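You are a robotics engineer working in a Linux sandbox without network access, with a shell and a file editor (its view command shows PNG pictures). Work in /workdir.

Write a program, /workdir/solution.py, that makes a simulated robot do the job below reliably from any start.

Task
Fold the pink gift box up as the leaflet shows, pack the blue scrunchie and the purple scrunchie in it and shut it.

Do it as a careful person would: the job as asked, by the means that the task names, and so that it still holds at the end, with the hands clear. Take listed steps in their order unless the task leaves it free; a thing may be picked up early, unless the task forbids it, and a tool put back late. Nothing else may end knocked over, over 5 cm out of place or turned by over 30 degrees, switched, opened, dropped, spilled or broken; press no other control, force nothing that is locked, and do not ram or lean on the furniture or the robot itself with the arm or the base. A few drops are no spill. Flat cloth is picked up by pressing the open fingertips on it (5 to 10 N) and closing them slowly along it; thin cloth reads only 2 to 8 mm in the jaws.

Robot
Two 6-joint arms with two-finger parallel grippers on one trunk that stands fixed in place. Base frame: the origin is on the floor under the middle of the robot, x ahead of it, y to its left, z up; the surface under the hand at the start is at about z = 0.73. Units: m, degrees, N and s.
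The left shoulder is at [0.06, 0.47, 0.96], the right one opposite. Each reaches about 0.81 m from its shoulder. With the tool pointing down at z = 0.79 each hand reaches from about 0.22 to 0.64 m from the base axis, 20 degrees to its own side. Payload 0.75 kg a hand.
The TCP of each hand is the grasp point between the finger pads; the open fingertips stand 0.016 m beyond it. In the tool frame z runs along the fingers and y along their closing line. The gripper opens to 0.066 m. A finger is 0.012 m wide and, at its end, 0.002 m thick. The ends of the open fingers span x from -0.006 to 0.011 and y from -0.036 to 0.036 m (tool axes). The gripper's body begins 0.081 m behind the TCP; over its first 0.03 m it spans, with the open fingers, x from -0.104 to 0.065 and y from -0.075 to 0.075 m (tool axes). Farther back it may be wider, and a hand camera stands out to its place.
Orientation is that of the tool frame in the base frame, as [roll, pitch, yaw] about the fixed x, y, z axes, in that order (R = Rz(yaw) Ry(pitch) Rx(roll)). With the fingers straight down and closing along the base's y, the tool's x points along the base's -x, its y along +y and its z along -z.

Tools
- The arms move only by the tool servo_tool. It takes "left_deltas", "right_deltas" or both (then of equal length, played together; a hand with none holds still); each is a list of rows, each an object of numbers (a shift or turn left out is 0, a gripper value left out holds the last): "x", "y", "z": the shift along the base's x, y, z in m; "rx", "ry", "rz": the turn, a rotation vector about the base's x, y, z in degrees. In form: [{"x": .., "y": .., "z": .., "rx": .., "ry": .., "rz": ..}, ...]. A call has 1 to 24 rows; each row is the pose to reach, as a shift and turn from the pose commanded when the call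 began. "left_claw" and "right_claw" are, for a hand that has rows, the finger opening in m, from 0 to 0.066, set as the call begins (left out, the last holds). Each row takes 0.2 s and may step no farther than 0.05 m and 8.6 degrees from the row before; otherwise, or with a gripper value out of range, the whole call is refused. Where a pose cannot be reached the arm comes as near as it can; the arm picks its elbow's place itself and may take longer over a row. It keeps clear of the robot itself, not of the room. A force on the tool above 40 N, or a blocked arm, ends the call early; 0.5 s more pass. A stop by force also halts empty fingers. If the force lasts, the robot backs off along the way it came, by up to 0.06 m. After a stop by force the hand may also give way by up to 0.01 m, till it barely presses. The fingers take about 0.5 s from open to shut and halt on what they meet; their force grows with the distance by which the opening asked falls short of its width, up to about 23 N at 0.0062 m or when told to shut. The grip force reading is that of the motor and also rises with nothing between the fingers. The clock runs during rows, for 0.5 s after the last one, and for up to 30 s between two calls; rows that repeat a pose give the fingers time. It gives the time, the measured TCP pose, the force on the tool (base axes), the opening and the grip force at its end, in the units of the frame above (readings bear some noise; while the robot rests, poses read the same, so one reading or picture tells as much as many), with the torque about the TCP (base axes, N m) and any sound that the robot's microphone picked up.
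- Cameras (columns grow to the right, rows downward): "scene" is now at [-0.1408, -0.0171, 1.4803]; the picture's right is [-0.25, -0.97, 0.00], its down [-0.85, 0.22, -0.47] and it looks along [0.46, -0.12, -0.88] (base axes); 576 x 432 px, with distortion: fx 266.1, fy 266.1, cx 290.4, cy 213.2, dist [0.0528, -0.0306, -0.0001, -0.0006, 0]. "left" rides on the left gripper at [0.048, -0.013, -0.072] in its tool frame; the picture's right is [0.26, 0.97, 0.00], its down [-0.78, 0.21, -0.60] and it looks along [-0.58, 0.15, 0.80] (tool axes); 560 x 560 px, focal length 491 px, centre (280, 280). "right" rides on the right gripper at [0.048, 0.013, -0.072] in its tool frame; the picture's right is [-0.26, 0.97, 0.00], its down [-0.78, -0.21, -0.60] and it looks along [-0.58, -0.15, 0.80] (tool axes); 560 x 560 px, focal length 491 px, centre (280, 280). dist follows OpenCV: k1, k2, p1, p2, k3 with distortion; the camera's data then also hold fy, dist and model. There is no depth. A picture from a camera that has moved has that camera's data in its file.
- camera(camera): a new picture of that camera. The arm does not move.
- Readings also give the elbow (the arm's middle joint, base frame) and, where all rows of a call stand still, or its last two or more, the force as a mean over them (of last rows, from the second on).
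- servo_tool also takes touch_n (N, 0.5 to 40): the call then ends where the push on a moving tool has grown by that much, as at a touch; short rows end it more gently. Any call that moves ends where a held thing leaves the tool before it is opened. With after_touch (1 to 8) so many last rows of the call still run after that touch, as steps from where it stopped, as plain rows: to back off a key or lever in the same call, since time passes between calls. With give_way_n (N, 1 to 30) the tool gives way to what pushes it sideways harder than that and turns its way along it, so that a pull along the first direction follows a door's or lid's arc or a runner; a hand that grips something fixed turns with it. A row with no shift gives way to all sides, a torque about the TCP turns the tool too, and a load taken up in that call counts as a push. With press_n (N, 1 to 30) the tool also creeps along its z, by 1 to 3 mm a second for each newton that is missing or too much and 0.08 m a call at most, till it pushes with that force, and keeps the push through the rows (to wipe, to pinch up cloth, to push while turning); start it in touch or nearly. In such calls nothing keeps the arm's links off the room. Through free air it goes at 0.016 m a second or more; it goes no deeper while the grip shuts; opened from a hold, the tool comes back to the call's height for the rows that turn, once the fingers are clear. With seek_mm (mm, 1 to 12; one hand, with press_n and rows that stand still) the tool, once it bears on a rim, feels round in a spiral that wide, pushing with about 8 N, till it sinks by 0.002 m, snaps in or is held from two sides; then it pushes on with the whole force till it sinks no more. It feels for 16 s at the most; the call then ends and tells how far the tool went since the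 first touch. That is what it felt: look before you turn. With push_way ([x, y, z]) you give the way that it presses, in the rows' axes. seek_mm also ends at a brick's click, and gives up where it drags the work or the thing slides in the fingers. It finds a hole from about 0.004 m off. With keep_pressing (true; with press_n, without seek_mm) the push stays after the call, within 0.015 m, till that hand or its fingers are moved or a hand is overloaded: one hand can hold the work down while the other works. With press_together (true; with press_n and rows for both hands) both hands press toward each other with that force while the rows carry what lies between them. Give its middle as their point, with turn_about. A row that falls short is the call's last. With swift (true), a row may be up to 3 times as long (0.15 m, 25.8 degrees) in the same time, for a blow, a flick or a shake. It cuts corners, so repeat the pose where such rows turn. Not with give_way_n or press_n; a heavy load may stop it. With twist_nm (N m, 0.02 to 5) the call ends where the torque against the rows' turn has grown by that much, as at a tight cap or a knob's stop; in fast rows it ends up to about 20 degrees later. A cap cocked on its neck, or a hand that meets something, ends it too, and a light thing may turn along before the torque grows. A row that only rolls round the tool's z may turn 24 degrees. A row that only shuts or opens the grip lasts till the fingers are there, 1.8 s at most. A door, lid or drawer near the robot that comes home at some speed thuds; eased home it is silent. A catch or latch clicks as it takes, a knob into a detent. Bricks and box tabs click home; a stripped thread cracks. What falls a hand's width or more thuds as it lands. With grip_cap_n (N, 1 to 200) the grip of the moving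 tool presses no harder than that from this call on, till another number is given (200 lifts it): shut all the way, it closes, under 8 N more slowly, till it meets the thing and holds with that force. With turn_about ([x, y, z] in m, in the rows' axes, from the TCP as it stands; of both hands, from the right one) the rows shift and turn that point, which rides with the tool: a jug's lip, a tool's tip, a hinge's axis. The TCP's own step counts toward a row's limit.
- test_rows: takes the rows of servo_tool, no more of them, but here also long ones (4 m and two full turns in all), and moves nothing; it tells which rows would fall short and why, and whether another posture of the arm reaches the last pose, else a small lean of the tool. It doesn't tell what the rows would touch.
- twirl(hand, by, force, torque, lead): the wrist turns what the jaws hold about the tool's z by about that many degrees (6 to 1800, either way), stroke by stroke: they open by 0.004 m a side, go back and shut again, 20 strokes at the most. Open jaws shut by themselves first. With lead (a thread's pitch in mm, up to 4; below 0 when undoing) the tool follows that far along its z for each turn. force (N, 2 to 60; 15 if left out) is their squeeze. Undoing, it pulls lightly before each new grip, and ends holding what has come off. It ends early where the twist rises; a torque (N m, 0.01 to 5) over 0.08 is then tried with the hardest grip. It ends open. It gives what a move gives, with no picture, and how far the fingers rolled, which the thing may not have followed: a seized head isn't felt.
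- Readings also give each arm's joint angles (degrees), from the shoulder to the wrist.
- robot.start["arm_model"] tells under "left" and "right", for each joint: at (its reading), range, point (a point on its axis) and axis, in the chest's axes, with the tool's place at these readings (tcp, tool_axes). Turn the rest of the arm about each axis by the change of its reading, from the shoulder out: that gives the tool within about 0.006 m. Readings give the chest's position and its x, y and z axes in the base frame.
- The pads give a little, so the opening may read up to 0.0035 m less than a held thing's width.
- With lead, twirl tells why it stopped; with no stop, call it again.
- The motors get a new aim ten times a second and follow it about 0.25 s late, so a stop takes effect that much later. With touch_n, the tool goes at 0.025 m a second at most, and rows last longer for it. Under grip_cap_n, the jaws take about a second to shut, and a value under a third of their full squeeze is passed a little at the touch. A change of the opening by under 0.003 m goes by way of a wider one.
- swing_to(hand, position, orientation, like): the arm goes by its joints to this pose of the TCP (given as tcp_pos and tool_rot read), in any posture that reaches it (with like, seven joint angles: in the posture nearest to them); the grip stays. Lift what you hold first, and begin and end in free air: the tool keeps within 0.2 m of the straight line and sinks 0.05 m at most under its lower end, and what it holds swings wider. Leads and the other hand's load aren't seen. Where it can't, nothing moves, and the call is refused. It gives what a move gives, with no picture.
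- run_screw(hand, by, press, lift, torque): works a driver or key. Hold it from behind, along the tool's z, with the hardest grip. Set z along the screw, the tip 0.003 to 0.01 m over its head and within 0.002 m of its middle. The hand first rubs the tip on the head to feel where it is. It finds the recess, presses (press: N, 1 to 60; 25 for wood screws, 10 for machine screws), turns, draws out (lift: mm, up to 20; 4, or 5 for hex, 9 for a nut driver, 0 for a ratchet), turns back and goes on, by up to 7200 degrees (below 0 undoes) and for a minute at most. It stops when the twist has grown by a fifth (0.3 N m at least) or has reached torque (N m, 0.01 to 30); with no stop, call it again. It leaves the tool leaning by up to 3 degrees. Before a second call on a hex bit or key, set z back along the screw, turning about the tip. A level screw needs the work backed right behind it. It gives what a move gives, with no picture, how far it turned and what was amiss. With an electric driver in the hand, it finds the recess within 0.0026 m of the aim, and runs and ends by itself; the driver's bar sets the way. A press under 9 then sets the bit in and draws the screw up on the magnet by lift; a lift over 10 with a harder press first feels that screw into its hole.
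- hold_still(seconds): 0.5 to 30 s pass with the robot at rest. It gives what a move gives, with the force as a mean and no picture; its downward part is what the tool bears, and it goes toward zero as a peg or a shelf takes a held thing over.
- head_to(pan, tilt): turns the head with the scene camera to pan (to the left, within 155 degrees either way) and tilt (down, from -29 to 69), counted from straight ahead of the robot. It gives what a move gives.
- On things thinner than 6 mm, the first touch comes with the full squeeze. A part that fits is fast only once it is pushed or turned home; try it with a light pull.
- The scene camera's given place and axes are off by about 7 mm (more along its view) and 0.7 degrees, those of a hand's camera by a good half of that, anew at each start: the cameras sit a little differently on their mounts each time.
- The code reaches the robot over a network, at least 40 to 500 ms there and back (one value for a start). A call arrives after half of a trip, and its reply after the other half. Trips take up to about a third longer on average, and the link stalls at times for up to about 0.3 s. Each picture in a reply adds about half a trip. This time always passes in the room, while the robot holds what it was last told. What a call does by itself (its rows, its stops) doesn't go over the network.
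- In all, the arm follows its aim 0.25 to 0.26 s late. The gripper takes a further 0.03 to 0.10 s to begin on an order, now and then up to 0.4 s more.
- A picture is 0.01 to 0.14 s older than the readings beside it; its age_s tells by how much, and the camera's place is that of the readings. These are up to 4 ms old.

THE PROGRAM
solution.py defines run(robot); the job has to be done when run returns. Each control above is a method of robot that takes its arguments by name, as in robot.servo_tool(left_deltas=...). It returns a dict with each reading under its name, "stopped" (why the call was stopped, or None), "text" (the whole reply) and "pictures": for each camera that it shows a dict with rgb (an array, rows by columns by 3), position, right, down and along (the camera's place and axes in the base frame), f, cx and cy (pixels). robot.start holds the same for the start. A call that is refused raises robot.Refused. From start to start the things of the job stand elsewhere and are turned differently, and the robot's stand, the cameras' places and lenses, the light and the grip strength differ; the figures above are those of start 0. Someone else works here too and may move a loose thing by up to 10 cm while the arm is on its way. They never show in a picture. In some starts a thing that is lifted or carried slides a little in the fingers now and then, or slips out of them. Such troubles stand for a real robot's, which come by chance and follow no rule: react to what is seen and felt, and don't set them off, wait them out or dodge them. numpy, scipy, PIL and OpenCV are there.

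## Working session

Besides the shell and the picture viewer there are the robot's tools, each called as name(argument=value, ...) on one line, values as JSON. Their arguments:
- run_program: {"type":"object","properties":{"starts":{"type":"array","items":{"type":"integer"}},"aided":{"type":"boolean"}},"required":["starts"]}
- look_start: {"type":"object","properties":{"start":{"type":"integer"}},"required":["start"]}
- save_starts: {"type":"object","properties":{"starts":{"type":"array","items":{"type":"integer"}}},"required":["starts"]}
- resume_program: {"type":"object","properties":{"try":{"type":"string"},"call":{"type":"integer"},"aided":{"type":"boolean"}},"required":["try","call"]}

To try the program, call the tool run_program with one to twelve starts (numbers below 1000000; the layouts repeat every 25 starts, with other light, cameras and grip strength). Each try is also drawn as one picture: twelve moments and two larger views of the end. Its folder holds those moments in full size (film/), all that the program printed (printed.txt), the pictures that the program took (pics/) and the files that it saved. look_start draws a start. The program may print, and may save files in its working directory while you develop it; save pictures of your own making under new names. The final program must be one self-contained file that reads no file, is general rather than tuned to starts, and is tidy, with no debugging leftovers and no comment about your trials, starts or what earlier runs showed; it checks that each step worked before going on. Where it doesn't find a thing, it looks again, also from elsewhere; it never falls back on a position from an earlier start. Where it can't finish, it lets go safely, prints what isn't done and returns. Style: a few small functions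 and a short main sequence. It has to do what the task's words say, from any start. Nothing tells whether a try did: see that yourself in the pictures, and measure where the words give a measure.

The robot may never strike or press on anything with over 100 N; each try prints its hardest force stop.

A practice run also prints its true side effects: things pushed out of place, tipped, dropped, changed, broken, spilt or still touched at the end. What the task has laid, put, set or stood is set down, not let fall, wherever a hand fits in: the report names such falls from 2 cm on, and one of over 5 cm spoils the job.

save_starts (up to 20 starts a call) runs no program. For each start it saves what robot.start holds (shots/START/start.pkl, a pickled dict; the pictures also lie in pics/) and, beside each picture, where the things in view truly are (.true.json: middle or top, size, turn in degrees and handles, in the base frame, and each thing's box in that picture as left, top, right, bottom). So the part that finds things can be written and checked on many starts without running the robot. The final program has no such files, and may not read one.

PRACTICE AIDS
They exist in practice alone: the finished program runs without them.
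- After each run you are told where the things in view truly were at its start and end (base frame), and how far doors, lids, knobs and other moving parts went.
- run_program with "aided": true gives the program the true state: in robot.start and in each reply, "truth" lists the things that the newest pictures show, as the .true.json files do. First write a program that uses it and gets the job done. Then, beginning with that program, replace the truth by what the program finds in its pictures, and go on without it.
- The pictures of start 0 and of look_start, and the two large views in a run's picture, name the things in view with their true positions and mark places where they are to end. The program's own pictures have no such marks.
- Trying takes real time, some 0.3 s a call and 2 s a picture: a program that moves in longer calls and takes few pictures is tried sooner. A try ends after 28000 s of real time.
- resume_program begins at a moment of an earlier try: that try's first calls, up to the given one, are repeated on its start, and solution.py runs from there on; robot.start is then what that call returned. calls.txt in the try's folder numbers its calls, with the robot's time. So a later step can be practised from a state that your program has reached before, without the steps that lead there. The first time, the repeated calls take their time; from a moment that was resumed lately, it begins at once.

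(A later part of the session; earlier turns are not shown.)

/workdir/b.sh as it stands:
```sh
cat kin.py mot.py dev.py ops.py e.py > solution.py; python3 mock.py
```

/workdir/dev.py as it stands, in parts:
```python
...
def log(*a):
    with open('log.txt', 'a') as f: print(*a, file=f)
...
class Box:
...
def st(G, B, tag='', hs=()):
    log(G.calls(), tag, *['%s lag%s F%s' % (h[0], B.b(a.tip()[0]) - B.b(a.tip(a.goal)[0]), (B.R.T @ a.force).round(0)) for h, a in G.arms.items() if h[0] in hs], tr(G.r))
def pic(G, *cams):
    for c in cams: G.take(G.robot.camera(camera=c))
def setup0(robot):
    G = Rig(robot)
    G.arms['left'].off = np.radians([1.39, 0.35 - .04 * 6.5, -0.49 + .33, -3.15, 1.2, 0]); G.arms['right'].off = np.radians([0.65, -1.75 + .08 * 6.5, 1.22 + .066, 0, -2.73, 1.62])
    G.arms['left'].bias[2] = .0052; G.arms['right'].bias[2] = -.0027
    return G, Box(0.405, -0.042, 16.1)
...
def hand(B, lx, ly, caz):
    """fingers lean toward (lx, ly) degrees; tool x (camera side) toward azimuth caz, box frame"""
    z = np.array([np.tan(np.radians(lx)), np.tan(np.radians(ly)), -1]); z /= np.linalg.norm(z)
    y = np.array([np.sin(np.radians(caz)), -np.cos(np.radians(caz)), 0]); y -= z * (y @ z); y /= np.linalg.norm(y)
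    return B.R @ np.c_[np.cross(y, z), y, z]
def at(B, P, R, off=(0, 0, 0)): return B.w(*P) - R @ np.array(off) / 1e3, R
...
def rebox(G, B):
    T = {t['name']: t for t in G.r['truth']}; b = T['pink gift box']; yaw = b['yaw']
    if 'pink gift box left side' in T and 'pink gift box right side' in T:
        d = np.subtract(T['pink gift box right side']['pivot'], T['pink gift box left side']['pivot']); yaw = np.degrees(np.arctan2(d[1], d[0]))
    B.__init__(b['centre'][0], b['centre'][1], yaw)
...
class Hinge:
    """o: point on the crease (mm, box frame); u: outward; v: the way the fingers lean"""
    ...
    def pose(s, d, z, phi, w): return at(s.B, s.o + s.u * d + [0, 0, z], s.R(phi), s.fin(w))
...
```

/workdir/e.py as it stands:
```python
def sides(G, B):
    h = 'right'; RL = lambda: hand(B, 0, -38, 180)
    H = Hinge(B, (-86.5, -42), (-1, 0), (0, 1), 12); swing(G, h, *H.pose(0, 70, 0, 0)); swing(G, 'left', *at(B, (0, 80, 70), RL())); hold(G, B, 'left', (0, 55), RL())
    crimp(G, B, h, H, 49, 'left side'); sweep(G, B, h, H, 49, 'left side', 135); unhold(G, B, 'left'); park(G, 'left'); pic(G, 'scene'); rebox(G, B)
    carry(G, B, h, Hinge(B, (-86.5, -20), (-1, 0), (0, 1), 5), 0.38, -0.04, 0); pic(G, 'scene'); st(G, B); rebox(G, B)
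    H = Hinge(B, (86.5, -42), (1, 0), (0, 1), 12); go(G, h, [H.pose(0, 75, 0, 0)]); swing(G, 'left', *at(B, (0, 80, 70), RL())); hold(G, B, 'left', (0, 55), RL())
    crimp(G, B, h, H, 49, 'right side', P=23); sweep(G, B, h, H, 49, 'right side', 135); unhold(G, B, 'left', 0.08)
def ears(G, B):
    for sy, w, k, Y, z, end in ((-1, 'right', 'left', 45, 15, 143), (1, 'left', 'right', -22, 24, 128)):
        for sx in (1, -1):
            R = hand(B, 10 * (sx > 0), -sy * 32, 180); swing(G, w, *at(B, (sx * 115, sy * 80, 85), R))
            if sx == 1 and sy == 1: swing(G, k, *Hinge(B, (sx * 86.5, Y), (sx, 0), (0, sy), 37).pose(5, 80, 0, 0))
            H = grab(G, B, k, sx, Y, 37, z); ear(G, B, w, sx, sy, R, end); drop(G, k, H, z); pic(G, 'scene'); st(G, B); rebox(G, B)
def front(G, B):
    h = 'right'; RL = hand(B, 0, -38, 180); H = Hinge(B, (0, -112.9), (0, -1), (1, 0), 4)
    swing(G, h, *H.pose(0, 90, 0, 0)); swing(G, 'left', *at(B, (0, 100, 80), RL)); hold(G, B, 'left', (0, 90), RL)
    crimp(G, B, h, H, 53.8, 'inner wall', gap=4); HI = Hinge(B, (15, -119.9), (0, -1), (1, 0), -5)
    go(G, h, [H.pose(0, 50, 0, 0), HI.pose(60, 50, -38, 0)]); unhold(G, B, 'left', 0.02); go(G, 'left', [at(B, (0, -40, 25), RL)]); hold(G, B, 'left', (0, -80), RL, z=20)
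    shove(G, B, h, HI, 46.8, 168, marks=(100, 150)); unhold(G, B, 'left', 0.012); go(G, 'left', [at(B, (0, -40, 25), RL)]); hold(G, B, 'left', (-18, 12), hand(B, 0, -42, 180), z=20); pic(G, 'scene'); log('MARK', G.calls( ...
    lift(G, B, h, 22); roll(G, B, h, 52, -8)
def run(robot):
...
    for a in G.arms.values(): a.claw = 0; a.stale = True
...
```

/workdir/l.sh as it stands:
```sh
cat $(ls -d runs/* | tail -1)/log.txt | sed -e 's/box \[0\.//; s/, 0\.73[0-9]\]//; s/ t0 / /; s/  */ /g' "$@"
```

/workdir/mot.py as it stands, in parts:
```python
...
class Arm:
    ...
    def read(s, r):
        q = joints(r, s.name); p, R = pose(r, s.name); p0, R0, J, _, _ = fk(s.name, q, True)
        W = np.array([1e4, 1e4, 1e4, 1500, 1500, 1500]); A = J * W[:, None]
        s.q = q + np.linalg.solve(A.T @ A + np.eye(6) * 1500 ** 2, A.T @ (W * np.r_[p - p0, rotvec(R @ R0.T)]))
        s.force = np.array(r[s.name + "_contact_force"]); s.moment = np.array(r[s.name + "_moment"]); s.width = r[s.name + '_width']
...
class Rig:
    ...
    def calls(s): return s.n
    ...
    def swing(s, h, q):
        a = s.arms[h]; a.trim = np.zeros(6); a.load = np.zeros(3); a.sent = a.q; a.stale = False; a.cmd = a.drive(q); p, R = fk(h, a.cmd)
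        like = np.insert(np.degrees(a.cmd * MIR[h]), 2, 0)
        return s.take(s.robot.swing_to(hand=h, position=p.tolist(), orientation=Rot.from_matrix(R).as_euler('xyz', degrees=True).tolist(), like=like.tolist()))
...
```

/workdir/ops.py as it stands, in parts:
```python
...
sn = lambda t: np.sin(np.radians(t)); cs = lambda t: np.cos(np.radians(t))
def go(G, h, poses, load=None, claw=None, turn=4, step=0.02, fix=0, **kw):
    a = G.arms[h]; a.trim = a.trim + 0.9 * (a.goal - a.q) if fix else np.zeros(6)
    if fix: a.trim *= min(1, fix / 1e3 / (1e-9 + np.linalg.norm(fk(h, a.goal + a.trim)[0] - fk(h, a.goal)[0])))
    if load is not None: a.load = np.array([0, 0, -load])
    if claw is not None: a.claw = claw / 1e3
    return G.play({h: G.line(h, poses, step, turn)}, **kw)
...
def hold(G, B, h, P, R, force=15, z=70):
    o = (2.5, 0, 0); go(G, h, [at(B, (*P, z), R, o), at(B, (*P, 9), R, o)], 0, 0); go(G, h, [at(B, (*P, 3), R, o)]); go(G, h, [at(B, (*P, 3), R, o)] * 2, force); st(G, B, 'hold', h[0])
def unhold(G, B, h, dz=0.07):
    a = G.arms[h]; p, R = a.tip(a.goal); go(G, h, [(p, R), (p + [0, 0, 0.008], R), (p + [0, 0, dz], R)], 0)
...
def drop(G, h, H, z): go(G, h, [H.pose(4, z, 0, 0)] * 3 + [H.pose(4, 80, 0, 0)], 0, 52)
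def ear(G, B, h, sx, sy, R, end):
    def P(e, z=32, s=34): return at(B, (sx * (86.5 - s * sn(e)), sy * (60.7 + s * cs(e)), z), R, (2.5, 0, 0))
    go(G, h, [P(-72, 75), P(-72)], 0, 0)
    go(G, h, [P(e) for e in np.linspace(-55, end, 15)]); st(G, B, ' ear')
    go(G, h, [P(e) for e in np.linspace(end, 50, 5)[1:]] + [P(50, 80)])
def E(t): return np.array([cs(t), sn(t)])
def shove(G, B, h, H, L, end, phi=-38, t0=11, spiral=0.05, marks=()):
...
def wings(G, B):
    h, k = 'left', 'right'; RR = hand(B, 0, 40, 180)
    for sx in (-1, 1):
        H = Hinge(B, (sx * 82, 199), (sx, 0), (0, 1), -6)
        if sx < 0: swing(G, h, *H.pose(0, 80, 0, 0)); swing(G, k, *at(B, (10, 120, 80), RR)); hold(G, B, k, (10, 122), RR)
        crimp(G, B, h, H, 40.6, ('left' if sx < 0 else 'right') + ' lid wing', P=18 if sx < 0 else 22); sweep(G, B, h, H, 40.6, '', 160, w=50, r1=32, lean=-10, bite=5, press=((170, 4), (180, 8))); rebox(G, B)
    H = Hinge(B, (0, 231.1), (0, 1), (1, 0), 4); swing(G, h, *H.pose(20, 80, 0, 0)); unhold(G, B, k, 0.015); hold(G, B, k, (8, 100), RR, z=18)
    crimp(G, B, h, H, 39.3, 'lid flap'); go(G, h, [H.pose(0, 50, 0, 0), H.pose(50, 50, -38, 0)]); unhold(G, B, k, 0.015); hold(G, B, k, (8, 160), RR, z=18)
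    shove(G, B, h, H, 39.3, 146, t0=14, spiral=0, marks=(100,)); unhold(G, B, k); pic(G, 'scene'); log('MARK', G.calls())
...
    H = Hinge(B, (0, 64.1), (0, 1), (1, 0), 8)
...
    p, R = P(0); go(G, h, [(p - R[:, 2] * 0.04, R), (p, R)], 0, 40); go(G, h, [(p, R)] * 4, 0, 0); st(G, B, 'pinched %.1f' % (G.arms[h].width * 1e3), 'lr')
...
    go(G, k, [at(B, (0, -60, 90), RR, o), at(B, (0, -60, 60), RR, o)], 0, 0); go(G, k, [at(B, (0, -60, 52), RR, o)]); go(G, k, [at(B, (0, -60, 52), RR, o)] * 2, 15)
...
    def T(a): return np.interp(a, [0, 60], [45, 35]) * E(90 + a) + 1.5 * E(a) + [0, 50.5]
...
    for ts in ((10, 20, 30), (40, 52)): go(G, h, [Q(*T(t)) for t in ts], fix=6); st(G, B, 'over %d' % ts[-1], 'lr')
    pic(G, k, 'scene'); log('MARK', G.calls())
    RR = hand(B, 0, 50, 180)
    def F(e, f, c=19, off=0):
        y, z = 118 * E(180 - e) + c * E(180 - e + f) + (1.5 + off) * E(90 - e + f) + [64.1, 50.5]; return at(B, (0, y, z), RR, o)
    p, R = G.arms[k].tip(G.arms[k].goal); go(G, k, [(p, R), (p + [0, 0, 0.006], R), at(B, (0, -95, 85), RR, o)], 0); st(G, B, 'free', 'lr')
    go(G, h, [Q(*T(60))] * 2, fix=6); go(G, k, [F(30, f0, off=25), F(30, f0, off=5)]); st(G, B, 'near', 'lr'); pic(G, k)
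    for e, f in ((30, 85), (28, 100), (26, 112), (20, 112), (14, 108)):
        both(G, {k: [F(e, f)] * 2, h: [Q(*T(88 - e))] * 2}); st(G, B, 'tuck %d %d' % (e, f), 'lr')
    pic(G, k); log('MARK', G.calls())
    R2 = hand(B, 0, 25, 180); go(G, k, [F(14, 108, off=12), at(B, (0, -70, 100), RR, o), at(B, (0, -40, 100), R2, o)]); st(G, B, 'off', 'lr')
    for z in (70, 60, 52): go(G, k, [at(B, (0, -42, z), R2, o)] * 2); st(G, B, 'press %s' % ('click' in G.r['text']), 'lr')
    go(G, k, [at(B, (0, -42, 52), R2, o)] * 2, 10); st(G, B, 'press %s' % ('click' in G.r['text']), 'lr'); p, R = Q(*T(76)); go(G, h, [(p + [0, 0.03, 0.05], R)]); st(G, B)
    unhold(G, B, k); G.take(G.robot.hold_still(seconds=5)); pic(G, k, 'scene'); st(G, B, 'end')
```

```bash
cd /workdir; python3 - <<'E'
s=open('ops.py').read()
i=s.index('def lid'); j=s.index("    for ts in ((10, 20, 30), (40, 52))")
s=s[:i]+'''def Qp(H, u, z, phi, w): u, z = np.array([u, z]) - 2 * E(180 + phi); return H.pose(u, z, phi, w)
def Sp(H, t, w, back=0): return Qp(H, *(np.interp(t, [25, 47, 75, 90], [138, 118, 98, 94]) * E(t) + 1.5 * E(t - 90) + [back, 1.5]), np.interp(t, [25, 47, 90], [-52, -46, -40]), w)
def back(G, B, f0=65):
    h, k = 'left', 'right'; rebox(G, B); hold(G, B, k, (8, 40), hand(B, 0, 20, 180))
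    H = Hinge(B, (0, 64.1), (0, 1), (1, 0), 8)
    def P(t): u, z = (167 + min(3, t / 5)) * E(t) + 24 * E(t + f0 - t / 7) + [0, 1.5]; return H.pose(u, z, t * 6 / 7 + f0 - 90, 0)
    p, R = P(0); go(G, h, [(p - R[:, 2] * 0.04, R), (p, R)], 0, 40); go(G, h, [(p, R)] * 4, 0, 0); st(G, B, 'pinched %.1f' % (G.arms[h].width * 1e3), 'lr')
    go(G, h, [P(t) for t in np.linspace(0, 58, 8)]); st(G, B, 'lifted', 'lr'); go(G, h, [P(t) for t in np.linspace(58, 30, 4)])
    p, R = P(30); go(G, h, [(p, R)] * 2 + [(p - R[:, 2] * 0.035, R)], 0, 50); st(G, B, 'rest')
    go(G, h, [Qp(H, 190, 150, -30, 0), Sp(H, 17, 0, 60), Sp(H, 17, 0)], 0, 0)
    for ts in ((25, 32, 40, 50, 60), (70, 80, 90, 93)): go(G, h, [Sp(H, t, 0) for t in ts]); st(G, B, 'up %d' % ts[-1], 'lr')
    go(G, h, [Sp(H, t, 0) for t in (80, 70, 60, 50, 40, 33)] + [Sp(H, 33, 0, 70)]); unhold(G, B, k); pic(G, 'scene'); st(G, B, 'rest'); log('MARK', G.calls())
def lid(G, B, f0=65):
    h, k = 'left', 'right'; RR = hand(B, 0, 42, 180); o = (2.5, 0, 0); rebox(G, B); w = 44; H = Hinge(B, (0, 64.1), (0, 1), (1, 0), 8)
    go(G, k, [at(B, (0, -60, 90), RR, o), at(B, (0, -60, 60), RR, o)], 0, 0); go(G, k, [at(B, (0, -60, 52), RR, o)]); go(G, k, [at(B, (0, -60, 52), RR, o)] * 2, 15)
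    G.arms[k].load = B.R @ [0, 5, -16]; go(G, k, [at(B, (0, -60, 52), RR, o)] * 2); st(G, B, 'ridge', 'r')
    def Q(u, z): return Qp(H, u, z, -40, w)
    def T(a): return np.interp(a, [0, 60], [45, 35]) * E(90 + a) + 1.5 * E(a) + [0, 50.5]
    go(G, h, [Sp(H, 33, w, 70), Sp(H, 33, w)], 0, w)
    for ts in ((40, 50, 60), (70, 80, 90)): go(G, h, [Sp(H, t, w) for t in ts]); st(G, B, 'up %d' % ts[-1], 'lr')
'''+s[j:]
open('ops.py','w').write(s)
s=open('e.py').read()
i=s.index('def run')
s=s[:i]+'''def run(robot):
    G, B = setup0(robot); B = Box(0.374, -0.041, -4.1)
    for a in G.arms.values(): a.claw = 0; a.stale = True
    pic(G, 'scene'); back(G, B); lid(G, B)
'''
open('e.py','w').write(s)
E
sh b.sh; sed -n '266,273p' runs/042_start0/calls.txt
```

```text
MOCK run:378>back:331 {'c': '0 mm R rail - L finger'}
MOCK run:378>back:332 {'c': '2 mm R rail - L finger'}
mock ok 40 calls
266 404.3 s servo_tool
267 406.1 s servo_tool
268 408.7 s servo_tool
269 410.7 s servo_tool
270 410.8 s camera
271 414.3 s servo_tool
272 415.1 s servo_tool
273 416.1 s servo_tool
```

```bash
cd /workdir; sed -i 's/hold(G, B, k, (8, 40), hand(B, 0, 20, 180))/hold(G, B, k, (8, -2), hand(B, 0, 24, 180))/' ops.py; sh b.sh
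```

```text
mock ok 40 calls
```

resume_program(try="runs/042_start0", call=270, aided=true)

```text
start 0: the program ran to its end; ended at 483 s after 51 calls; force stops 1, the hardest at 40 N; side effects: none; picture: runs/043_start0/film.png
truly, at the start (base frame, m): pink gift box middle [0.405, -0.042, 0.731], turned 16.0 degrees; blue scrunchie middle [0.563, 0.213, 0.739], turned -127.0 degrees; pink gift box inside top [0.404, -0.041, 0.733], turned 16.0 degrees; purple scrunchie middle [0.506, -0.358, 0.739], turned -65.0 degrees; pink gift box lid middle [0.357, 0.123, 0.731], turned to -0.0 degrees (shut 90.0, open 0.0); pink gift box lid flap middle [0.336, 0.199, 0.731], turned to 0.0 degrees (shut 90.0, open 0.0); pink gift box left lid wing middle [0.26, 0.098, 0.731], turned to 0.0 degrees (shut 90.0, open 0.0); pink gift box back wall middle [0.38, 0.043, 0.731], turned to -0.0 degrees (shut 90.0, open 0.0); pink gift box inner wall middle [0.445, -0.181, 0.731], turned to -0.0 degrees (shut 90.0, open 0.0); pink gift box right lid wing middle [0.453, 0.154, 0.731], turned to 0.0 degrees (shut 90.0, open 0.0); pink gift box wall top middle [0.437, -0.154, 0.731], turned to -0.0 degrees (shut 90.0, open 0.0); pink gift box left back ear middle [0.274, 0.012, 0.731], turned to 0.0 degrees (shut 90.0, open 0.0); pink gift box left front ear middle [0.323, -0.159, 0.731], turned to -0.0 degrees (shut 90.0, open 0.0); pink gift box front wall middle [0.429, -0.128, 0.731], turned to -0.0 degrees (shut 90.0, open 0.0); pink gift box right back ear middle [0.487, 0.073, 0.731], turned to 0.0 degrees (shut 90.0, open 0.0); pink gift box left side middle [0.298, -0.073, 0.731], turned to -0.0 degrees (shut 90.0, open 0.0)
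truly, at the end (base frame, m): pink gift box middle [0.363, -0.181, 0.731], turned -7.0 degrees; pink gift box inside top [0.363, -0.179, 0.733], turned -7.0 degrees; purple scrunchie middle [0.506, -0.358, 0.739], turned -65.0 degrees; pink gift box lid flap middle [0.385, -0.001, 0.848], turned to 51.1 degrees (shut 90.0, open 0.0); pink gift box lid middle [0.381, -0.032, 0.783], turned to 46.5 degrees (shut 90.0, open 0.0); pink gift box right lid wing middle [0.46, -0.055, 0.796], turned to 93.2 degrees (shut 90.0, open 0.0); pink gift box left lid wing middle [0.298, -0.035, 0.796], turned to 90.2 degrees (shut 90.0, open 0.0); pink gift box right back ear middle [0.432, -0.118, 0.756], turned to 68.6 degrees (shut 90.0, open 0.0); pink gift box left back ear middle [0.31, -0.102, 0.756], turned to 67.0 degrees (shut 90.0, open 0.0); pink gift box back wall middle [0.374, -0.093, 0.734], turned to 5.3 degrees (shut 90.0, open 0.0); pink gift box right side middle [0.449, -0.191, 0.756], turned to 88.8 degrees (shut 90.0, open 0.0); pink gift box left side middle [0.276, -0.17, 0.756], turned to 88.8 degrees (shut 90.0, open 0.0); pink gift box wall top middle [0.355, -0.241, 0.781], turned to 81.6 degrees (shut 90.0, open 0.0); pink gift box inner wall middle [0.356, -0.237, 0.757], turned to 97.5 degrees (shut 90.0, open 0.0); pink gift box front wall middle [0.355, -0.244, 0.756], turned to 89.5 degrees (shut 90.0, open 0.0); leaflet middle [0.777, -0.047, 0.863], turned -99.0 degrees
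truly, parts that move: pink gift box lid turns from 90 (shut) to 0 (open) degrees: -0 at the start, -0.1 to 99 on the way, 46.5 at the end; pink gift box lid flap turns from 90 (shut) to 0 (open) degrees: 0 at the start, 0 to 129.1 on the way, 51.1 at the end; pink gift box left lid wing turns from 90 (shut) to 0 (open) degrees: 0 at the start, 0 to 172 on the way, 90.2 at the end; pink gift box back wall turns from 90 (shut) to 0 (open) degrees: -0 at the start, -0.1 to 17.6 on the way, 5.3 at the end; pink gift box inner wall turns from 90 (shut) to 0 (open) degrees: -0 at the start, -0 to 97.5 on the way, 97.5 at the end; pink gift box right lid wing turns from 90 (shut) to 0 (open) degrees: 0 at the start, 0 to 172 on the way, 93.2 at the end; pink gift box wall top turns from 90 (shut) to 0 (open) degrees: -0 at the start, -0 to 82.3 on the way, 81.6 at the end; pink gift box left back ear turns from 90 (shut) to 0 (open) degrees: 0 at the start, 0 to 124.9 on the way, 67 at the end
```

```bash
cd /workdir; sh l.sh -e 's/Ls=[0-9]* Rs=[0-9]*//; s/F=[0-9]* T=[0-9]* I=[0-9]*//'
```

```text
5 hold r lag[0.8 0.8 0.4] F[ 3. 5. 13.] 375, -0.04 -4.0  Lbe=65 Rbe=67  flap=65 Lw=94 Rw=93
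8 pinched 2.0 l lag[ 0.4 -2.7 -0.8] F[-6. 2. 6.] r lag[0.6 0.4 0.3] F[ 1. 3. 12.] 374, -0.041 -4.0  Lbe=65 Rbe=67  flap=64 Lw=93 Rw=93
9 lifted l lag[-2.1 -0.4 -9.9] F[-11. 13. -9.] r lag[0.1 1.5 5.6] F[-2. -3. 22.] 374, -0.04 -4.0 t5  Lbe=66 Rbe=68  B=10 lid=54 flap=44 Lw=93 Rw=93
11 rest 373, -0.041 -3.0  Lbe=65 Rbe=68  lid=21 flap=53 Lw=93 Rw=93
13 up 60 l lag[1.3 1.4 0.1] F[-7. 7. 2.] r lag[-1. 0.2 0.3] F[-0. 3. 14.] 373, -0.041 -3.0  Lbe=65 Rbe=68  B=9 lid=73 flap=53 Lw=93 Rw=93
14 up 93 l lag[ 3.6 7.1 -1.4] F[-7. 13. 4.] r lag[-0.1 -0.7 0.3] F[-0. 0. 17.] 373, -0.042 -3.0  Lbe=125 Rbe=126  B=18 lid=99 flap=40 Lw=108 Rw=108
17 rest 374, -0.042 -3.0  Lbe=67 Rbe=69  B=5 lid=46 flap=51 Lw=94 Rw=93
MARK 17
21 ridge r lag[-0.2 0.4 0.2] F[-3. -6. 14.] 374, -0.041 -3.0  Lbe=67 Rbe=69  B=5 lid=45 flap=51 Lw=94 Rw=93
23 up 60 l lag[ 1.2 0.4 -0.2] F[-2. 2. -4.] r lag[-0.1 0.8 0.1] F[-1. -6. 13.] 374, -0.041 -3.0  Lbe=67 Rbe=69  B=9 lid=75 flap=51 Lw=94 Rw=93
24 up 90 l lag[19.7 21. 1.9] F[-8. 30. 13.] r lag[ 3.3 -2.8 -0.3] F[ -3. -14. 19.] 383, -0.046 -8.0  Lbe=68 Rbe=73  B=10 lid=92 flap=51 Lw=92 Rw=93
STOP stopped in row 3 (left hand): the force on the tool passed its limit at 40 N (the readings are from after the stop); the commanded pose is now the measured one []
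28 over 30 l lag[ 1.1 -0.3 0.4] F[-5. 4. 3.] r lag[ -7.3 -3.7 -11.8] F[3. 1. 2.] 373, -0.125 -15.0  Lbe=67 Rbe=69  B=6 lid=54 flap=51 Lw=90 Rw=93
29 over 52 l lag[-0.5 0.6 -0.4] F[-1. 3. 3.] r lag[ -7.4 -4.4 -12.1] F[2. 0. 3.] 362, -0.163 -8.0  Lbe=67 Rbe=69  B=6 lid=55 flap=51 Lw=90 Rw=93
MARK 31
32 free l lag[ 0.2 -0.3 0.3] F[-2. 2. 3.] r lag[ 1.2 -0.5 0.4] F[ 6. 5. -5.] 362, -0.166 -8.0  Lbe=67 Rbe=69  B=6 lid=54 flap=51 Lw=90 Rw=93
34 near l lag[-1.3 1.1 -0.7] F[-6. 7. 4.] r lag[ 0.5 -0.8 0.3] F[-5. -6. 3.] 362, -0.17 -8.0  Lbe=67 Rbe=69  B=6 lid=52 flap=51 Lw=90 Rw=93
36 tuck 30 85 l lag[-0.9 0.7 0.4] F[ 4. -3. -5.] r lag[ 0.3 -0.7 -0.9] F[-6. -5. 3.] 362, -0.171 -8.0  Lbe=67 Rbe=69  B=6 lid=52 flap=51 Lw=90 Rw=93
37 tuck 28 100 l lag[-0.4 0.6 -0.2] F[-3. 4. 4.] r lag[ 0.6 -1.1 -0.9] F[-5. -6. 4.] 362, -0.172 -8.0  Lbe=67 Rbe=69  B=6 lid=51 flap=51 Lw=90 Rw=93
38 tuck 26 112 l lag[-0.5 1.3 -0.4] F[-5. 6. 3.] r lag[ 0.2 -1.2 -0.4] F[-6. -7. 4.] 362, -0.173 -8.0  Lbe=67 Rbe=69  B=6 lid=51 flap=51 Lw=90 Rw=93
39 tuck 20 112 l lag[-1.8 2.1 -2.7] F[-5. 7. 4.] r lag[ 1.6 -1.6 -0.1] F[2. 2. 4.] 362, -0.175 -7.0  Lbe=67 Rbe=69  B=6 lid=50 flap=51 Lw=90 Rw=93
40 tuck 14 108 l lag[-1.5 1. -1.7] F[-6. 7. 4.] r lag[ 1.3 -1.8 1.1] F[2. 1. 3.] 363, -0.177 -7.0  Lbe=67 Rbe=69  B=6 lid=49 flap=51 Lw=90 Rw=93
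MARK 41
42 off l lag[-1.1 0.2 -1. ] F[-4. 6. 4.] r lag[-1.3 1.2 -0.7] F[-7. -7. 1.] 363, -0.179 -7.0  Lbe=67 Rbe=69  B=6 lid=49 flap=51 Lw=90 Rw=93
43 press False l lag[-0.8 -0. -1. ] F[-4. 5. 3.] r lag[-0.5 0.2 -1.7] F[2. 1. 4.] 363, -0.18 -7.0  Lbe=67 Rbe=69  B=6 lid=49 flap=51 Lw=90 Rw=93
44 press False l lag[-0.7 -0.2 -1. ] F[-5. 5. 3.] r lag[-0.4 -0.3 -0.3] F[1. 2. 4.] 363, -0.18 -7.0  Lbe=67 Rbe=69  B=6 lid=48 flap=51 Lw=90 Rw=93
45 press False l lag[-0.6 -0.3 -1. ] F[-3. 4. 3.] r lag[ 0.1 -0.5 -0.8] F[3. 2. 3.] 363, -0.18 -7.0  Lbe=67 Rbe=69  B=6 lid=48 flap=51 Lw=90 Rw=93
46 press False l lag[-0.5 -0.5 -1. ] F[-3. 6. 4.] r lag[-3.6 -4.3 -8.9] F[1. 2. 2.] 363, -0.181 -7.0  Lbe=67 Rbe=69  B=6 lid=48 flap=51 Lw=90 Rw=93
47 363, -0.181 -7.0  Lbe=67 Rbe=69  B=5 lid=46 flap=51 Lw=90 Rw=93
51 end 363, -0.181 -7.0  Lbe=67 Rbe=69  B=5 lid=46 flap=51 Lw=90 Rw=93
```

```bash
cd /workdir; python3 - <<'E'
s=open('ops.py').read()
s+='''def ridge(G, B, k, pull=0):
    RR = hand(B, 0, 42, 180); o = (2.5, 0, 0)
    go(G, k, [at(B, (0, -60, 90), RR, o), at(B, (0, -60, 60), RR, o)], 0, 0); go(G, k, [at(B, (0, -60, 52), RR, o)]); go(G, k, [at(B, (0, -60, 52), RR, o)] * 2, 15)
    if pull: G.arms[k].load = B.R @ [0, pull, -16]; go(G, k, [at(B, (0, -60, 52), RR, o)] * 2)
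def ears2(G, B):
    h, k = 'left', 'right'; ridge(G, B, k)
    for sx in (-1, 1):
        R = hand(B, 10 * (sx > 0), -38, 180)
        def P(e, z=34):
            s = np.interp(e, [90, 160], [34, 28]); return at(B, (sx * (86.5 - s * sn(e) - 6 * sn(max(0, e - 90))), 60.7 + s * cs(e), z), R, (2.5, 0, 0))
        if sx < 0: swing(G, h, *P(35, 90))
        go(G, h, [P(35, 90), P(35)], 0, 0); go(G, h, [P(e) for e in np.linspace(45, 160, 10)]); st(G, B, ' ear', 'l')
        go(G, h, [P(e) for e in np.linspace(160, 60, 7)[1:]] + [P(60, 90)]); st(G, B, ' rest')
    unhold(G, B, k, 0.04); H = Hinge(B, (0, 64.1), (0, 1), (1, 0), 8); swing(G, h, *H.pose(190, 90, -25, 0))
'''
open('ops.py','w').write(s)
s=open('e.py').read()
s=s.replace("back(G, B); lid(G, B)","ears2(G, B); back(G, B); lid(G, B)")
open('e.py','w').write(s)
E
sh b.sh
```

```text
mock ok 51 calls
```

resume_program(try="runs/042_start0", call=270, aided=true)

```text
start 0: the program ran to its end; ended at 501 s after 59 calls; force stops 0; side effects: order box lid is still touched; picture: runs/044_start0/film.png
truly, at the start (base frame, m): pink gift box middle [0.405, -0.042, 0.731], turned 16.0 degrees; blue scrunchie middle [0.563, 0.213, 0.739], turned -127.0 degrees; pink gift box inside top [0.404, -0.041, 0.733], turned 16.0 degrees; purple scrunchie middle [0.506, -0.358, 0.739], turned -65.0 degrees; pink gift box lid middle [0.357, 0.123, 0.731], turned to -0.0 degrees (shut 90.0, open 0.0); pink gift box lid flap middle [0.336, 0.199, 0.731], turned to 0.0 degrees (shut 90.0, open 0.0); pink gift box left lid wing middle [0.26, 0.098, 0.731], turned to 0.0 degrees (shut 90.0, open 0.0); pink gift box back wall middle [0.38, 0.043, 0.731], turned to -0.0 degrees (shut 90.0, open 0.0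); pink gift box inner wall middle [0.445, -0.181, 0.731], turned to -0.0 degrees (shut 90.0, open 0.0); pink gift box right lid wing middle [0.453, 0.154, 0.731], turned to 0.0 degrees (shut 90.0, open 0.0); pink gift box wall top middle [0.437, -0.154, 0.731], turned to -0.0 degrees (shut 90.0, open 0.0); pink gift box left back ear middle [0.274, 0.012, 0.731], turned to 0.0 degrees (shut 90.0, open 0.0); pink gift box left front ear middle [0.323, -0.159, 0.731], turned to -0.0 degrees (shut 90.0, open 0.0); pink gift box front wall middle [0.429, -0.128, 0.731], turned to -0.0 degrees (shut 90.0, open 0.0); pink gift box right back ear middle [0.487, 0.073, 0.731], turned to 0.0 degrees (shut 90.0, open 0.0); pink gift box left side middle [0.298, -0.073, 0.731], turned to -0.0 degrees (shut 90.0, open 0.0)
truly, at the end (base frame, m): pink gift box middle [0.374, -0.084, 0.731], turned -3.0 degrees; pink gift box inside top [0.374, -0.082, 0.733], turned -3.0 degrees; purple scrunchie middle [0.506, -0.358, 0.739], turned -65.0 degrees; pink gift box lid middle [0.379, 0.025, 0.803], turned to 77.6 degrees (shut 90.0, open 0.0); pink gift box lid flap middle [0.378, 0.005, 0.872], turned to 57.4 degrees (shut 90.0, open 0.0); pink gift box right lid wing middle [0.459, 0.002, 0.805], turned to 93.4 degrees (shut 90.0, open 0.0); pink gift box left lid wing middle [0.298, 0.011, 0.805], turned to 93.5 degrees (shut 90.0, open 0.0); pink gift box wall top middle [0.37, -0.145, 0.781], turned to 78.4 degrees (shut 90.0, open 0.0); pink gift box back wall middle [0.378, 0.004, 0.738], turned to 15.1 degrees (shut 90.0, open 0.0); pink gift box inner wall middle [0.371, -0.141, 0.758], turned to 100.6 degrees (shut 90.0, open 0.0); pink gift box right back ear middle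 [0.436, -0.029, 0.757], turned to 96.4 degrees (shut 90.0, open 0.0); pink gift box front wall middle [0.37, -0.148, 0.756], turned to 89.5 degrees (shut 90.0, open 0.0); pink gift box left back ear middle [0.317, -0.023, 0.757], turned to 96.3 degrees (shut 90.0, open 0.0); pink gift box right side middle [0.461, -0.088, 0.756], turned to 88.7 degrees (shut 90.0, open 0.0); pink gift box left side middle [0.287, -0.079, 0.756], turned to 88.7 degrees (shut 90.0, open 0.0); leaflet middle [0.777, -0.047, 0.863], turned -99.0 degrees
truly, parts that move: pink gift box lid turns from 90 (shut) to 0 (open) degrees: -0 at the start, -0.1 to 125.7 on the way, 77.6 at the end; pink gift box lid flap turns from 90 (shut) to 0 (open) degrees: 0 at the start, 0 to 65.2 on the way, 57.4 at the end; pink gift box left lid wing turns from 90 (shut) to 0 (open) degrees: 0 at the start, 0 to 113.7 on the way, 93.5 at the end; pink gift box back wall turns from 90 (shut) to 0 (open) degrees: -0 at the start, -0.5 to 37.5 on the way, 15.1 at the end; pink gift box inner wall turns from 90 (shut) to 0 (open) degrees: -0 at the start, -0 to 100.6 on the way, 100.6 at the end; pink gift box right lid wing turns from 90 (shut) to 0 (open) degrees: 0 at the start, 0 to 113.4 on the way, 93.4 at the end; pink gift box wall top turns from 90 (shut) to 0 (open) degrees: -0 at the start, -0 to 82 on the way, 78.4 at the end; pink gift box left back ear turns from 90 (shut) to 0 (open) degrees: 0 at the start, 0 to 163.7 on the way, 96.3 at the end
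```

```bash
cd /workdir; sh l.sh -e 's/Ls=[0-9]* Rs=[0-9]*//; s/F=[0-9]* T=[0-9]* I=[0-9]*//'
```

```text
8 ear l lag[3.1 2. 1.1] F[ 7. -7. -7.] 374, -0.041 -4.0  Lbe=155 Rbe=67  flap=65 Lw=93 Rw=93
9 rest 374, -0.041 -4.0 t1  Lbe=79 Rbe=67  flap=65 Lw=93 Rw=93
11 ear l lag[-2. 0.1 -1.4] F[-11. 9. 4.] 375, -0.041 -4.0 t1  Lbe=79 Rbe=155  flap=65 Lw=93 Rw=93
12 rest 375, -0.041 -4.0 t1  Lbe=79 Rbe=79  flap=65 Lw=93 Rw=93
17 hold r lag[-1.1 0.9 0.5] F[ 1. 2. 11.] 375, -0.041 -4.0  Lbe=79 Rbe=79  flap=65 Lw=93 Rw=93
19 pinched 2.1 l lag[-0. -1.7 0.8] F[-9. 5. 10.] r lag[-1.4 0.6 0.2] F[ 1. 1. 11.] 375, -0.041 -4.0  Lbe=79 Rbe=79  flap=63 Lw=93 Rw=93
20 lifted l lag[-2.4 0.5 -7.6] F[-9. 13. -8.] r lag[-2. 1. 1.7] F[-1. 0. 15.] 374, -0.041 -4.0 t1  Lbe=81 Rbe=81  B=28 lid=36 flap=48 Lw=93 Rw=93
22 rest 374, -0.041 -4.0  Lbe=79 Rbe=79  B=11 lid=12 flap=56 Lw=93 Rw=93
24 up 60 l lag[ 1.8 2.5 -0.5] F[-6. 7. 2.] r lag[-2.4 0.1 0.2] F[ 1. 1. 14.] 374, -0.042 -4.0  Lbe=79 Rbe=79  B=23 lid=54 flap=56 Lw=93 Rw=93
25 up 93 l lag[2.5 1.9 2.5] F[-10. 12. 8.] r lag[-2.3 0. 0.1] F[ 1. 0. 13.] 374, -0.042 -4.0  Lbe=133 Rbe=133  B=38 lid=81 flap=52 Lw=95 Rw=97
28 rest 374, -0.041 -4.0  Rbe=79 T=79 I=100 B=14 lid=38 flap=52 Lw=94 Rw=93
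MARK 28
32 ridge r lag[ 0.4 -0.3 0.2] F[-5. -8. 14.] 374, -0.041 -4.0  Rbe=79 T=79 I=100 B=14 lid=38 flap=52 Lw=94 Rw=93
34 up 60 l lag[1.7 1.4 0.5] F[-1. 3. -5.] r lag[0.4 0.2 0.1] F[-5. -8. 15.] 374, -0.041 -4.0  Rbe=79 T=79 I=100 B=20 lid=61 flap=52 Lw=94 Rw=93
35 up 90 l lag[3.1 2.2 3.5] F[-8. 11. 8.] r lag[0.6 0.2 0.1] F[-3. -7. 14.] 375, -0.041 -4.0  Rbe=130 T=79 I=100 B=32 lid=84 flap=52 Lw=95 Rw=97
36 over 30 l lag[ 2.9 1. -0.4] F[-5. 9. 5.] r lag[0.2 0.3 0. ] F[-3. -7. 16.] 375, -0.041 -4.0  Rbe=148 T=79 I=100 B=33 lid=102 flap=52 Lw=114 Rw=113
37 over 52 l lag[ 0.8 1.3 -0. ] F[-6. 11. 9.] r lag[0.4 0.3 0.1] F[-3. -8. 15.] 375, -0.041 -4.0  Rbe=163 T=79 I=100 B=32 lid=120 flap=52 Lw=114 Rw=113
MARK 39
40 free l lag[-3.1 -2.5 -1.3] F[-5. 8. 6.] r lag[2.3 0.9 0.1] F[ 7. 5. -5.] 372, -0.054 -3.0  Lbe=158 Rbe=158  B=20 lid=118 flap=52 Lw=109 Rw=109
42 near l lag[-0.8 -1.7 0.6] F[-5. 6. 6.] r lag[ 0.2 -0.6 0.6] F[-6. -5. 2.] 373, -0.056 -3.0  Lbe=160 Rbe=160  B=19 lid=120 flap=52 Lw=108 Rw=108
44 tuck 30 85 l lag[-0.5 -1.7 1.5] F[ 3. -4. -5.] r lag[ 0.3 -0.4 -1.1] F[-6. -5. 2.] 373, -0.058 -3.0  Lbe=158 Rbe=159  B=19 lid=118 flap=52 Lw=108 Rw=108
45 tuck 28 100 l lag[-0.3 -0.9 1.1] F[-7. 6. 5.] r lag[ 1. -0.7 -0.3] F[-7. -5. 4.] 373, -0.06 -3.0  Lbe=159 Rbe=159  B=18 lid=118 flap=52 Lw=108 Rw=108
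46 tuck 26 112 l lag[-0.4 -0.2 1.2] F[-6. 7. 6.] r lag[ 0.8 -0.3 -0.6] F[-5. -4. 4.] 373, -0.06 -3.0  Lbe=159 Rbe=159  B=18 lid=119 flap=52 Lw=108 Rw=108
47 tuck 20 112 l lag[-0.2 -0.7 0.4] F[-6. 8. 6.] r lag[ 2.8 -0.4 -0.8] F[2. 2. 3.] 373, -0.061 -3.0  Lbe=162 Rbe=162  B=17 lid=122 flap=52 Lw=107 Rw=107
48 tuck 14 108 l lag[-0.3 0. 1.1] F[-5. 8. 8.] r lag[ 1.8 -0.9 -0.7] F[2. 2. 3.] 373, -0.062 -3.0  Lbe=162 Rbe=162  B=14 lid=126 flap=52 Lw=107 Rw=107
MARK 49
50 off l lag[-0.3 -0.7 1. ] F[-3. 5. 6.] r lag[-0.4 0.7 0.5] F[-7. -8. 0.] 373, -0.063 -3.0  Lbe=162 Rbe=163  B=14 lid=126 flap=52 Lw=107 Rw=107
51 press False l lag[-0.3 -0.8 0.9] F[-4. 5. 6.] r lag[-0.9 0.2 -0.9] F[2. 3. 4.] 373, -0.063 -3.0  Lbe=162 Rbe=163  B=14 lid=126 flap=57 Lw=107 Rw=107
52 press False l lag[-0.3 -1.1 0.8] F[-3. 5. 5.] r lag[-0.5 0.4 -1. ] F[2. 2. 4.] 373, -0.063 -3.0  Lbe=162 Rbe=163  B=14 lid=126 flap=57 Lw=107 Rw=107
53 press False l lag[-0.3 -1.4 0.9] F[-3. 5. 5.] r lag[-0.2 -0.6 -0.8] F[2. 2. 4.] 373, -0.063 -3.0  Lbe=162 Rbe=163  B=14 lid=126 flap=57 Lw=107 Rw=107
54 press False l lag[-0.2 -1.5 0.9] F[-3. 5. 5.] r lag[ -3.6 -5. -10. ] F[-0. -0. 3.] 373, -0.063 -3.0  Lbe=162 Rbe=163  B=14 lid=126 flap=57 Lw=107 Rw=107
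55 374, -0.084 -3.0  Lbe=97 Rbe=97  B=15 lid=79 flap=57 Lw=94 Rw=94
59 end 374, -0.084 -3.0  Lbe=96 Rbe=96  B=15 lid=78 flap=57 Lw=94 Rw=93
```

```bash
cd /workdir; python3 - <<'E'
s=open('ops.py').read()
i=s.index('def ear(G'); j=s.index('def E(t)')
s=s[:i]+'''def ear(G, B, h, sx, sy, R, end=178):
    def P(e, z=32):
        s = np.interp(e, [90, 170], [34, 29]); return at(B, (sx * (86.5 - s * sn(e) - 6.5 * sn(max(0, e - 90))), sy * (60.7 + s * cs(e)), z), R, (2.5, 0, 0))
    go(G, h, [P(-72, 75), P(-72)], 0, 0)
    go(G, h, [P(e) for e in np.linspace(-55, end, 18)]); st(G, B, ' ear', h[0]); G.arms[h].load = B.R @ [sx * 4, 0, 0]; go(G, h, [P(end)] * 4); st(G, B, ' ear', 'lr')
    go(G, h, [P(e) for e in np.linspace(end, 62, 7)[1:]] + [P(62, 80)], 0)
'''+s[j:]
s=s.replace("24 * E(t + f0 - t / 7)","24 * E(t + f0)").replace("t * 6 / 7 + f0 - 90","t + f0 - 90")
s=s.replace("np.interp(t, [25, 47, 75, 90], [138, 118, 98, 94]) * E(t)","(r + t / 12) * E(t)").replace("def Sp(H, t, w, back=0):","def Sp(H, t, w, back=0):\n    r = 114 if w else 132\n   ")
s=s.replace("np.interp(a, [0, 60], [45, 35]) * E(90 + a)","np.interp(a, [0, 30, 60], [72, 45, 35]) * E(90 + a)")
s=s.replace("39.3, 146, t0=14","39.3, 152, t0=14")
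open('ops.py','w').write(s)
s=open('e.py').read()
s=s.replace("R = hand(B, 10 * (sx > 0), -sy * 32, 180)","R = hand(B, 10 if sx > 0 else -24, -sy * 36, 180)").replace("ear(G, B, w, sx, sy, R, end)","ear(G, B, w, sx, sy, R)")
i=s.index('def run')
s=s[:i]+'''def run(robot):
    G, B = setup0(robot)
    sides(G, B); pic(G, 'scene'); rebox(G, B); log('MARK', G.calls()); ears(G, B); log('MARK', G.calls()); front(G, B); log('MARK', G.calls())
    go(G, 'left', [at(B, (-30, 100, 110), hand(B, 8, -25, 270))]); rebox(G, B); wings(G, B); back(G, B, 68); lid(G, B, 66)
'''
open('e.py','w').write(s)
E
sh b.sh
```

```text
MOCK swing run:394>sides:374>swing:163>swing:90 (np.float64(17.289561489233627), 'R block - L finger')
MOCK run:394>sides:374>hold:243 {'left': 'joints [-50.  43.  96. -71.  15.   4.]'}
MOCK run:394>sides:375>crimp:235 {'c': '20 mm R block - L rail'}
MOCK run:394>sides:375>sweep:254 {'c': '20 mm R block - L rail'}
MOCK run:394>sides:375>unhold:245 {'left': 'joints [-50.  36.  98. -59.  17.  -9.]'}
MOCK run:394>ears:384>ear:271 {'c': '11 mm R block - L rail'}
MOCK run:394>front:390>shove:285 {'c': '14 mm R rail - L rail'}
MOCK run:394>front:390>shove:286 {'c': '14 mm R rail - L rail'}
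MOCK run:394>front:391>lift:291 {'c': '19 mm R rail - L rail'}
MOCK run:394>front:391>roll:305>seat:308 {'c': '9 mm R cube - L rail'}
MOCK run:394>front:391>roll:305>seat:309 {'c': '3 mm R cube - L rail'}
MOCK run:394>front:391>roll:305>seat:310 {'c': '2 mm R cube - L rail'}
MOCK run:394>front:391>roll:305>seat:311 {'c': '11 mm R cube - L rail'}
MOCK run:394>front:391>roll:305>seat:311>unhold:245 {'c': '2 mm R cube - L rail'}
MOCK run:395 {'c': '13 mm R cube - L rail'}
MOCK run:395>wings:318>crimp:228>level:223 {'c': '12 mm left rail plate'}
MOCK run:395>wings:318>crimp:228>level:224 {'c': '14 mm left rail plate'}
MOCK run:395>wings:318>crimp:231 {'c': '20 mm left rail plate'}
MOCK run:395>wings:318>sweep:251 {'c': '12 mm left rail plate'}
MOCK run:395>wings:318>sweep:257 {'c': '18 mm R rail - L cube'}
MOCK run:395>wings:318>crimp:238 {'c': '18 mm R rail - L cube'}
mock ok 355 calls
```

```bash
cd /workdir; sed -i 's/-24, -sy \* 36, 180)/-22, -sy * 40, 180)/' e.py; sh b.sh | grep ear
```

```text
MOCK run:394>ears:384>ear:271 {'c': '18 mm R block - L rail'}
```

run_program(starts=[0], aided=true)

```text
start 0: the program ran to its end; ended at 510 s after 335 calls; force stops 0; side effects: order box lid is still touched; picture: runs/045_start0/film.png
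truly, at the start (base frame, m): pink gift box middle [0.405, -0.042, 0.731], turned 16.0 degrees; blue scrunchie middle [0.563, 0.213, 0.739], turned -127.0 degrees; pink gift box inside top [0.404, -0.041, 0.733], turned 16.0 degrees; purple scrunchie middle [0.506, -0.358, 0.739], turned -65.0 degrees; pink gift box lid middle [0.357, 0.123, 0.731], turned to -0.0 degrees (shut 90.0, open 0.0); pink gift box lid flap middle [0.336, 0.199, 0.731], turned to 0.0 degrees (shut 90.0, open 0.0); pink gift box left lid wing middle [0.26, 0.098, 0.731], turned to 0.0 degrees (shut 90.0, open 0.0); pink gift box back wall middle [0.38, 0.043, 0.731], turned to -0.0 degrees (shut 90.0, open 0.0); pink gift box inner wall middle [0.445, -0.181, 0.731], turned to -0.0 degrees (shut 90.0, open 0.0); pink gift box right lid wing middle [0.453, 0.154, 0.731], turned to 0.0 degrees (shut 90.0, open 0.0); pink gift box wall top middle [0.437, -0.154, 0.731], turned to -0.0 degrees (shut 90.0, open 0.0); pink gift box left back ear middle [0.274, 0.012, 0.731], turned to 0.0 degrees (shut 90.0, open 0.0); pink gift box left front ear middle [0.323, -0.159, 0.731], turned to -0.0 degrees (shut 90.0, open 0.0); pink gift box front wall middle [0.429, -0.128, 0.731], turned to -0.0 degrees (shut 90.0, open 0.0); pink gift box right back ear middle [0.487, 0.073, 0.731], turned to 0.0 degrees (shut 90.0, open 0.0); pink gift box left side middle [0.298, -0.073, 0.731], turned to -0.0 degrees (shut 90.0, open 0.0)
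truly, at the end (base frame, m): pink gift box middle [0.375, -0.051, 0.731], turned -4.0 degrees; pink gift box inside top [0.375, -0.049, 0.733], turned -4.0 degrees; purple scrunchie middle [0.506, -0.358, 0.739], turned -65.0 degrees; pink gift box lid middle [0.38, 0.026, 0.828], turned to 52.1 degrees (shut 90.0, open 0.0); pink gift box lid flap middle [0.378, -0.01, 0.885], turned to 73.4 degrees (shut 90.0, open 0.0); pink gift box back wall middle [0.381, 0.028, 0.751], turned to 53.7 degrees (shut 90.0, open 0.0); pink gift box wall top middle [0.371, -0.112, 0.781], turned to 82.0 degrees (shut 90.0, open 0.0); pink gift box right lid wing middle [0.48, 0.019, 0.831], turned to -2.7 degrees (shut 90.0, open 0.0); pink gift box left lid wing middle [0.281, 0.033, 0.831], turned to -4.4 degrees (shut 90.0, open 0.0); pink gift box right back ear middle [0.439, 0.004, 0.756], turned to 92.6 degrees (shut 90.0, open 0.0); pink gift box left back ear middle [0.32, 0.012, 0.756], turned to 93.3 degrees (shut 90.0, open 0.0); pink gift box inner wall middle [0.371, -0.108, 0.757], turned to 97.1 degrees (shut 90.0, open 0.0); pink gift box front wall middle [0.371, -0.115, 0.756], turned to 89.5 degrees (shut 90.0, open 0.0); pink gift box right side middle [0.462, -0.057, 0.756], turned to 89.1 degrees (shut 90.0, open 0.0); pink gift box left side middle [0.289, -0.045, 0.756], turned to 89.0 degrees (shut 90.0, open 0.0); leaflet middle [0.777, -0.047, 0.863], turned -99.0 degrees
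truly, parts that move: pink gift box lid turns from 90 (shut) to 0 (open) degrees: -0 at the start, -1 to 89.6 on the way, 52.1 at the end; pink gift box lid flap turns from 90 (shut) to 0 (open) degrees: 0 at the start, 0 to 142.9 on the way, 73.4 at the end; pink gift box left lid wing turns from 90 (shut) to 0 (open) degrees: 0 at the start, -17.2 to 21.5 on the way, -4.4 at the end; pink gift box back wall turns from 90 (shut) to 0 (open) degrees: -0 at the start, -1.1 to 90.6 on the way, 53.7 at the end; pink gift box inner wall turns from 90 (shut) to 0 (open) degrees: -0 at the start, -0 to 148 on the way, 97.1 at the end; pink gift box right lid wing turns from 90 (shut) to 0 (open) degrees: 0 at the start, -18.9 to 43.4 on the way, -2.7 at the end; pink gift box wall top turns from 90 (shut) to 0 (open) degrees: -0 at the start, -0 to 83.2 on the way, 82 at the end; pink gift box left back ear turns from 90 (shut) to 0 (open) degrees: 0 at the start, -77.5 to 172 on the way, 93.3 at the end
```

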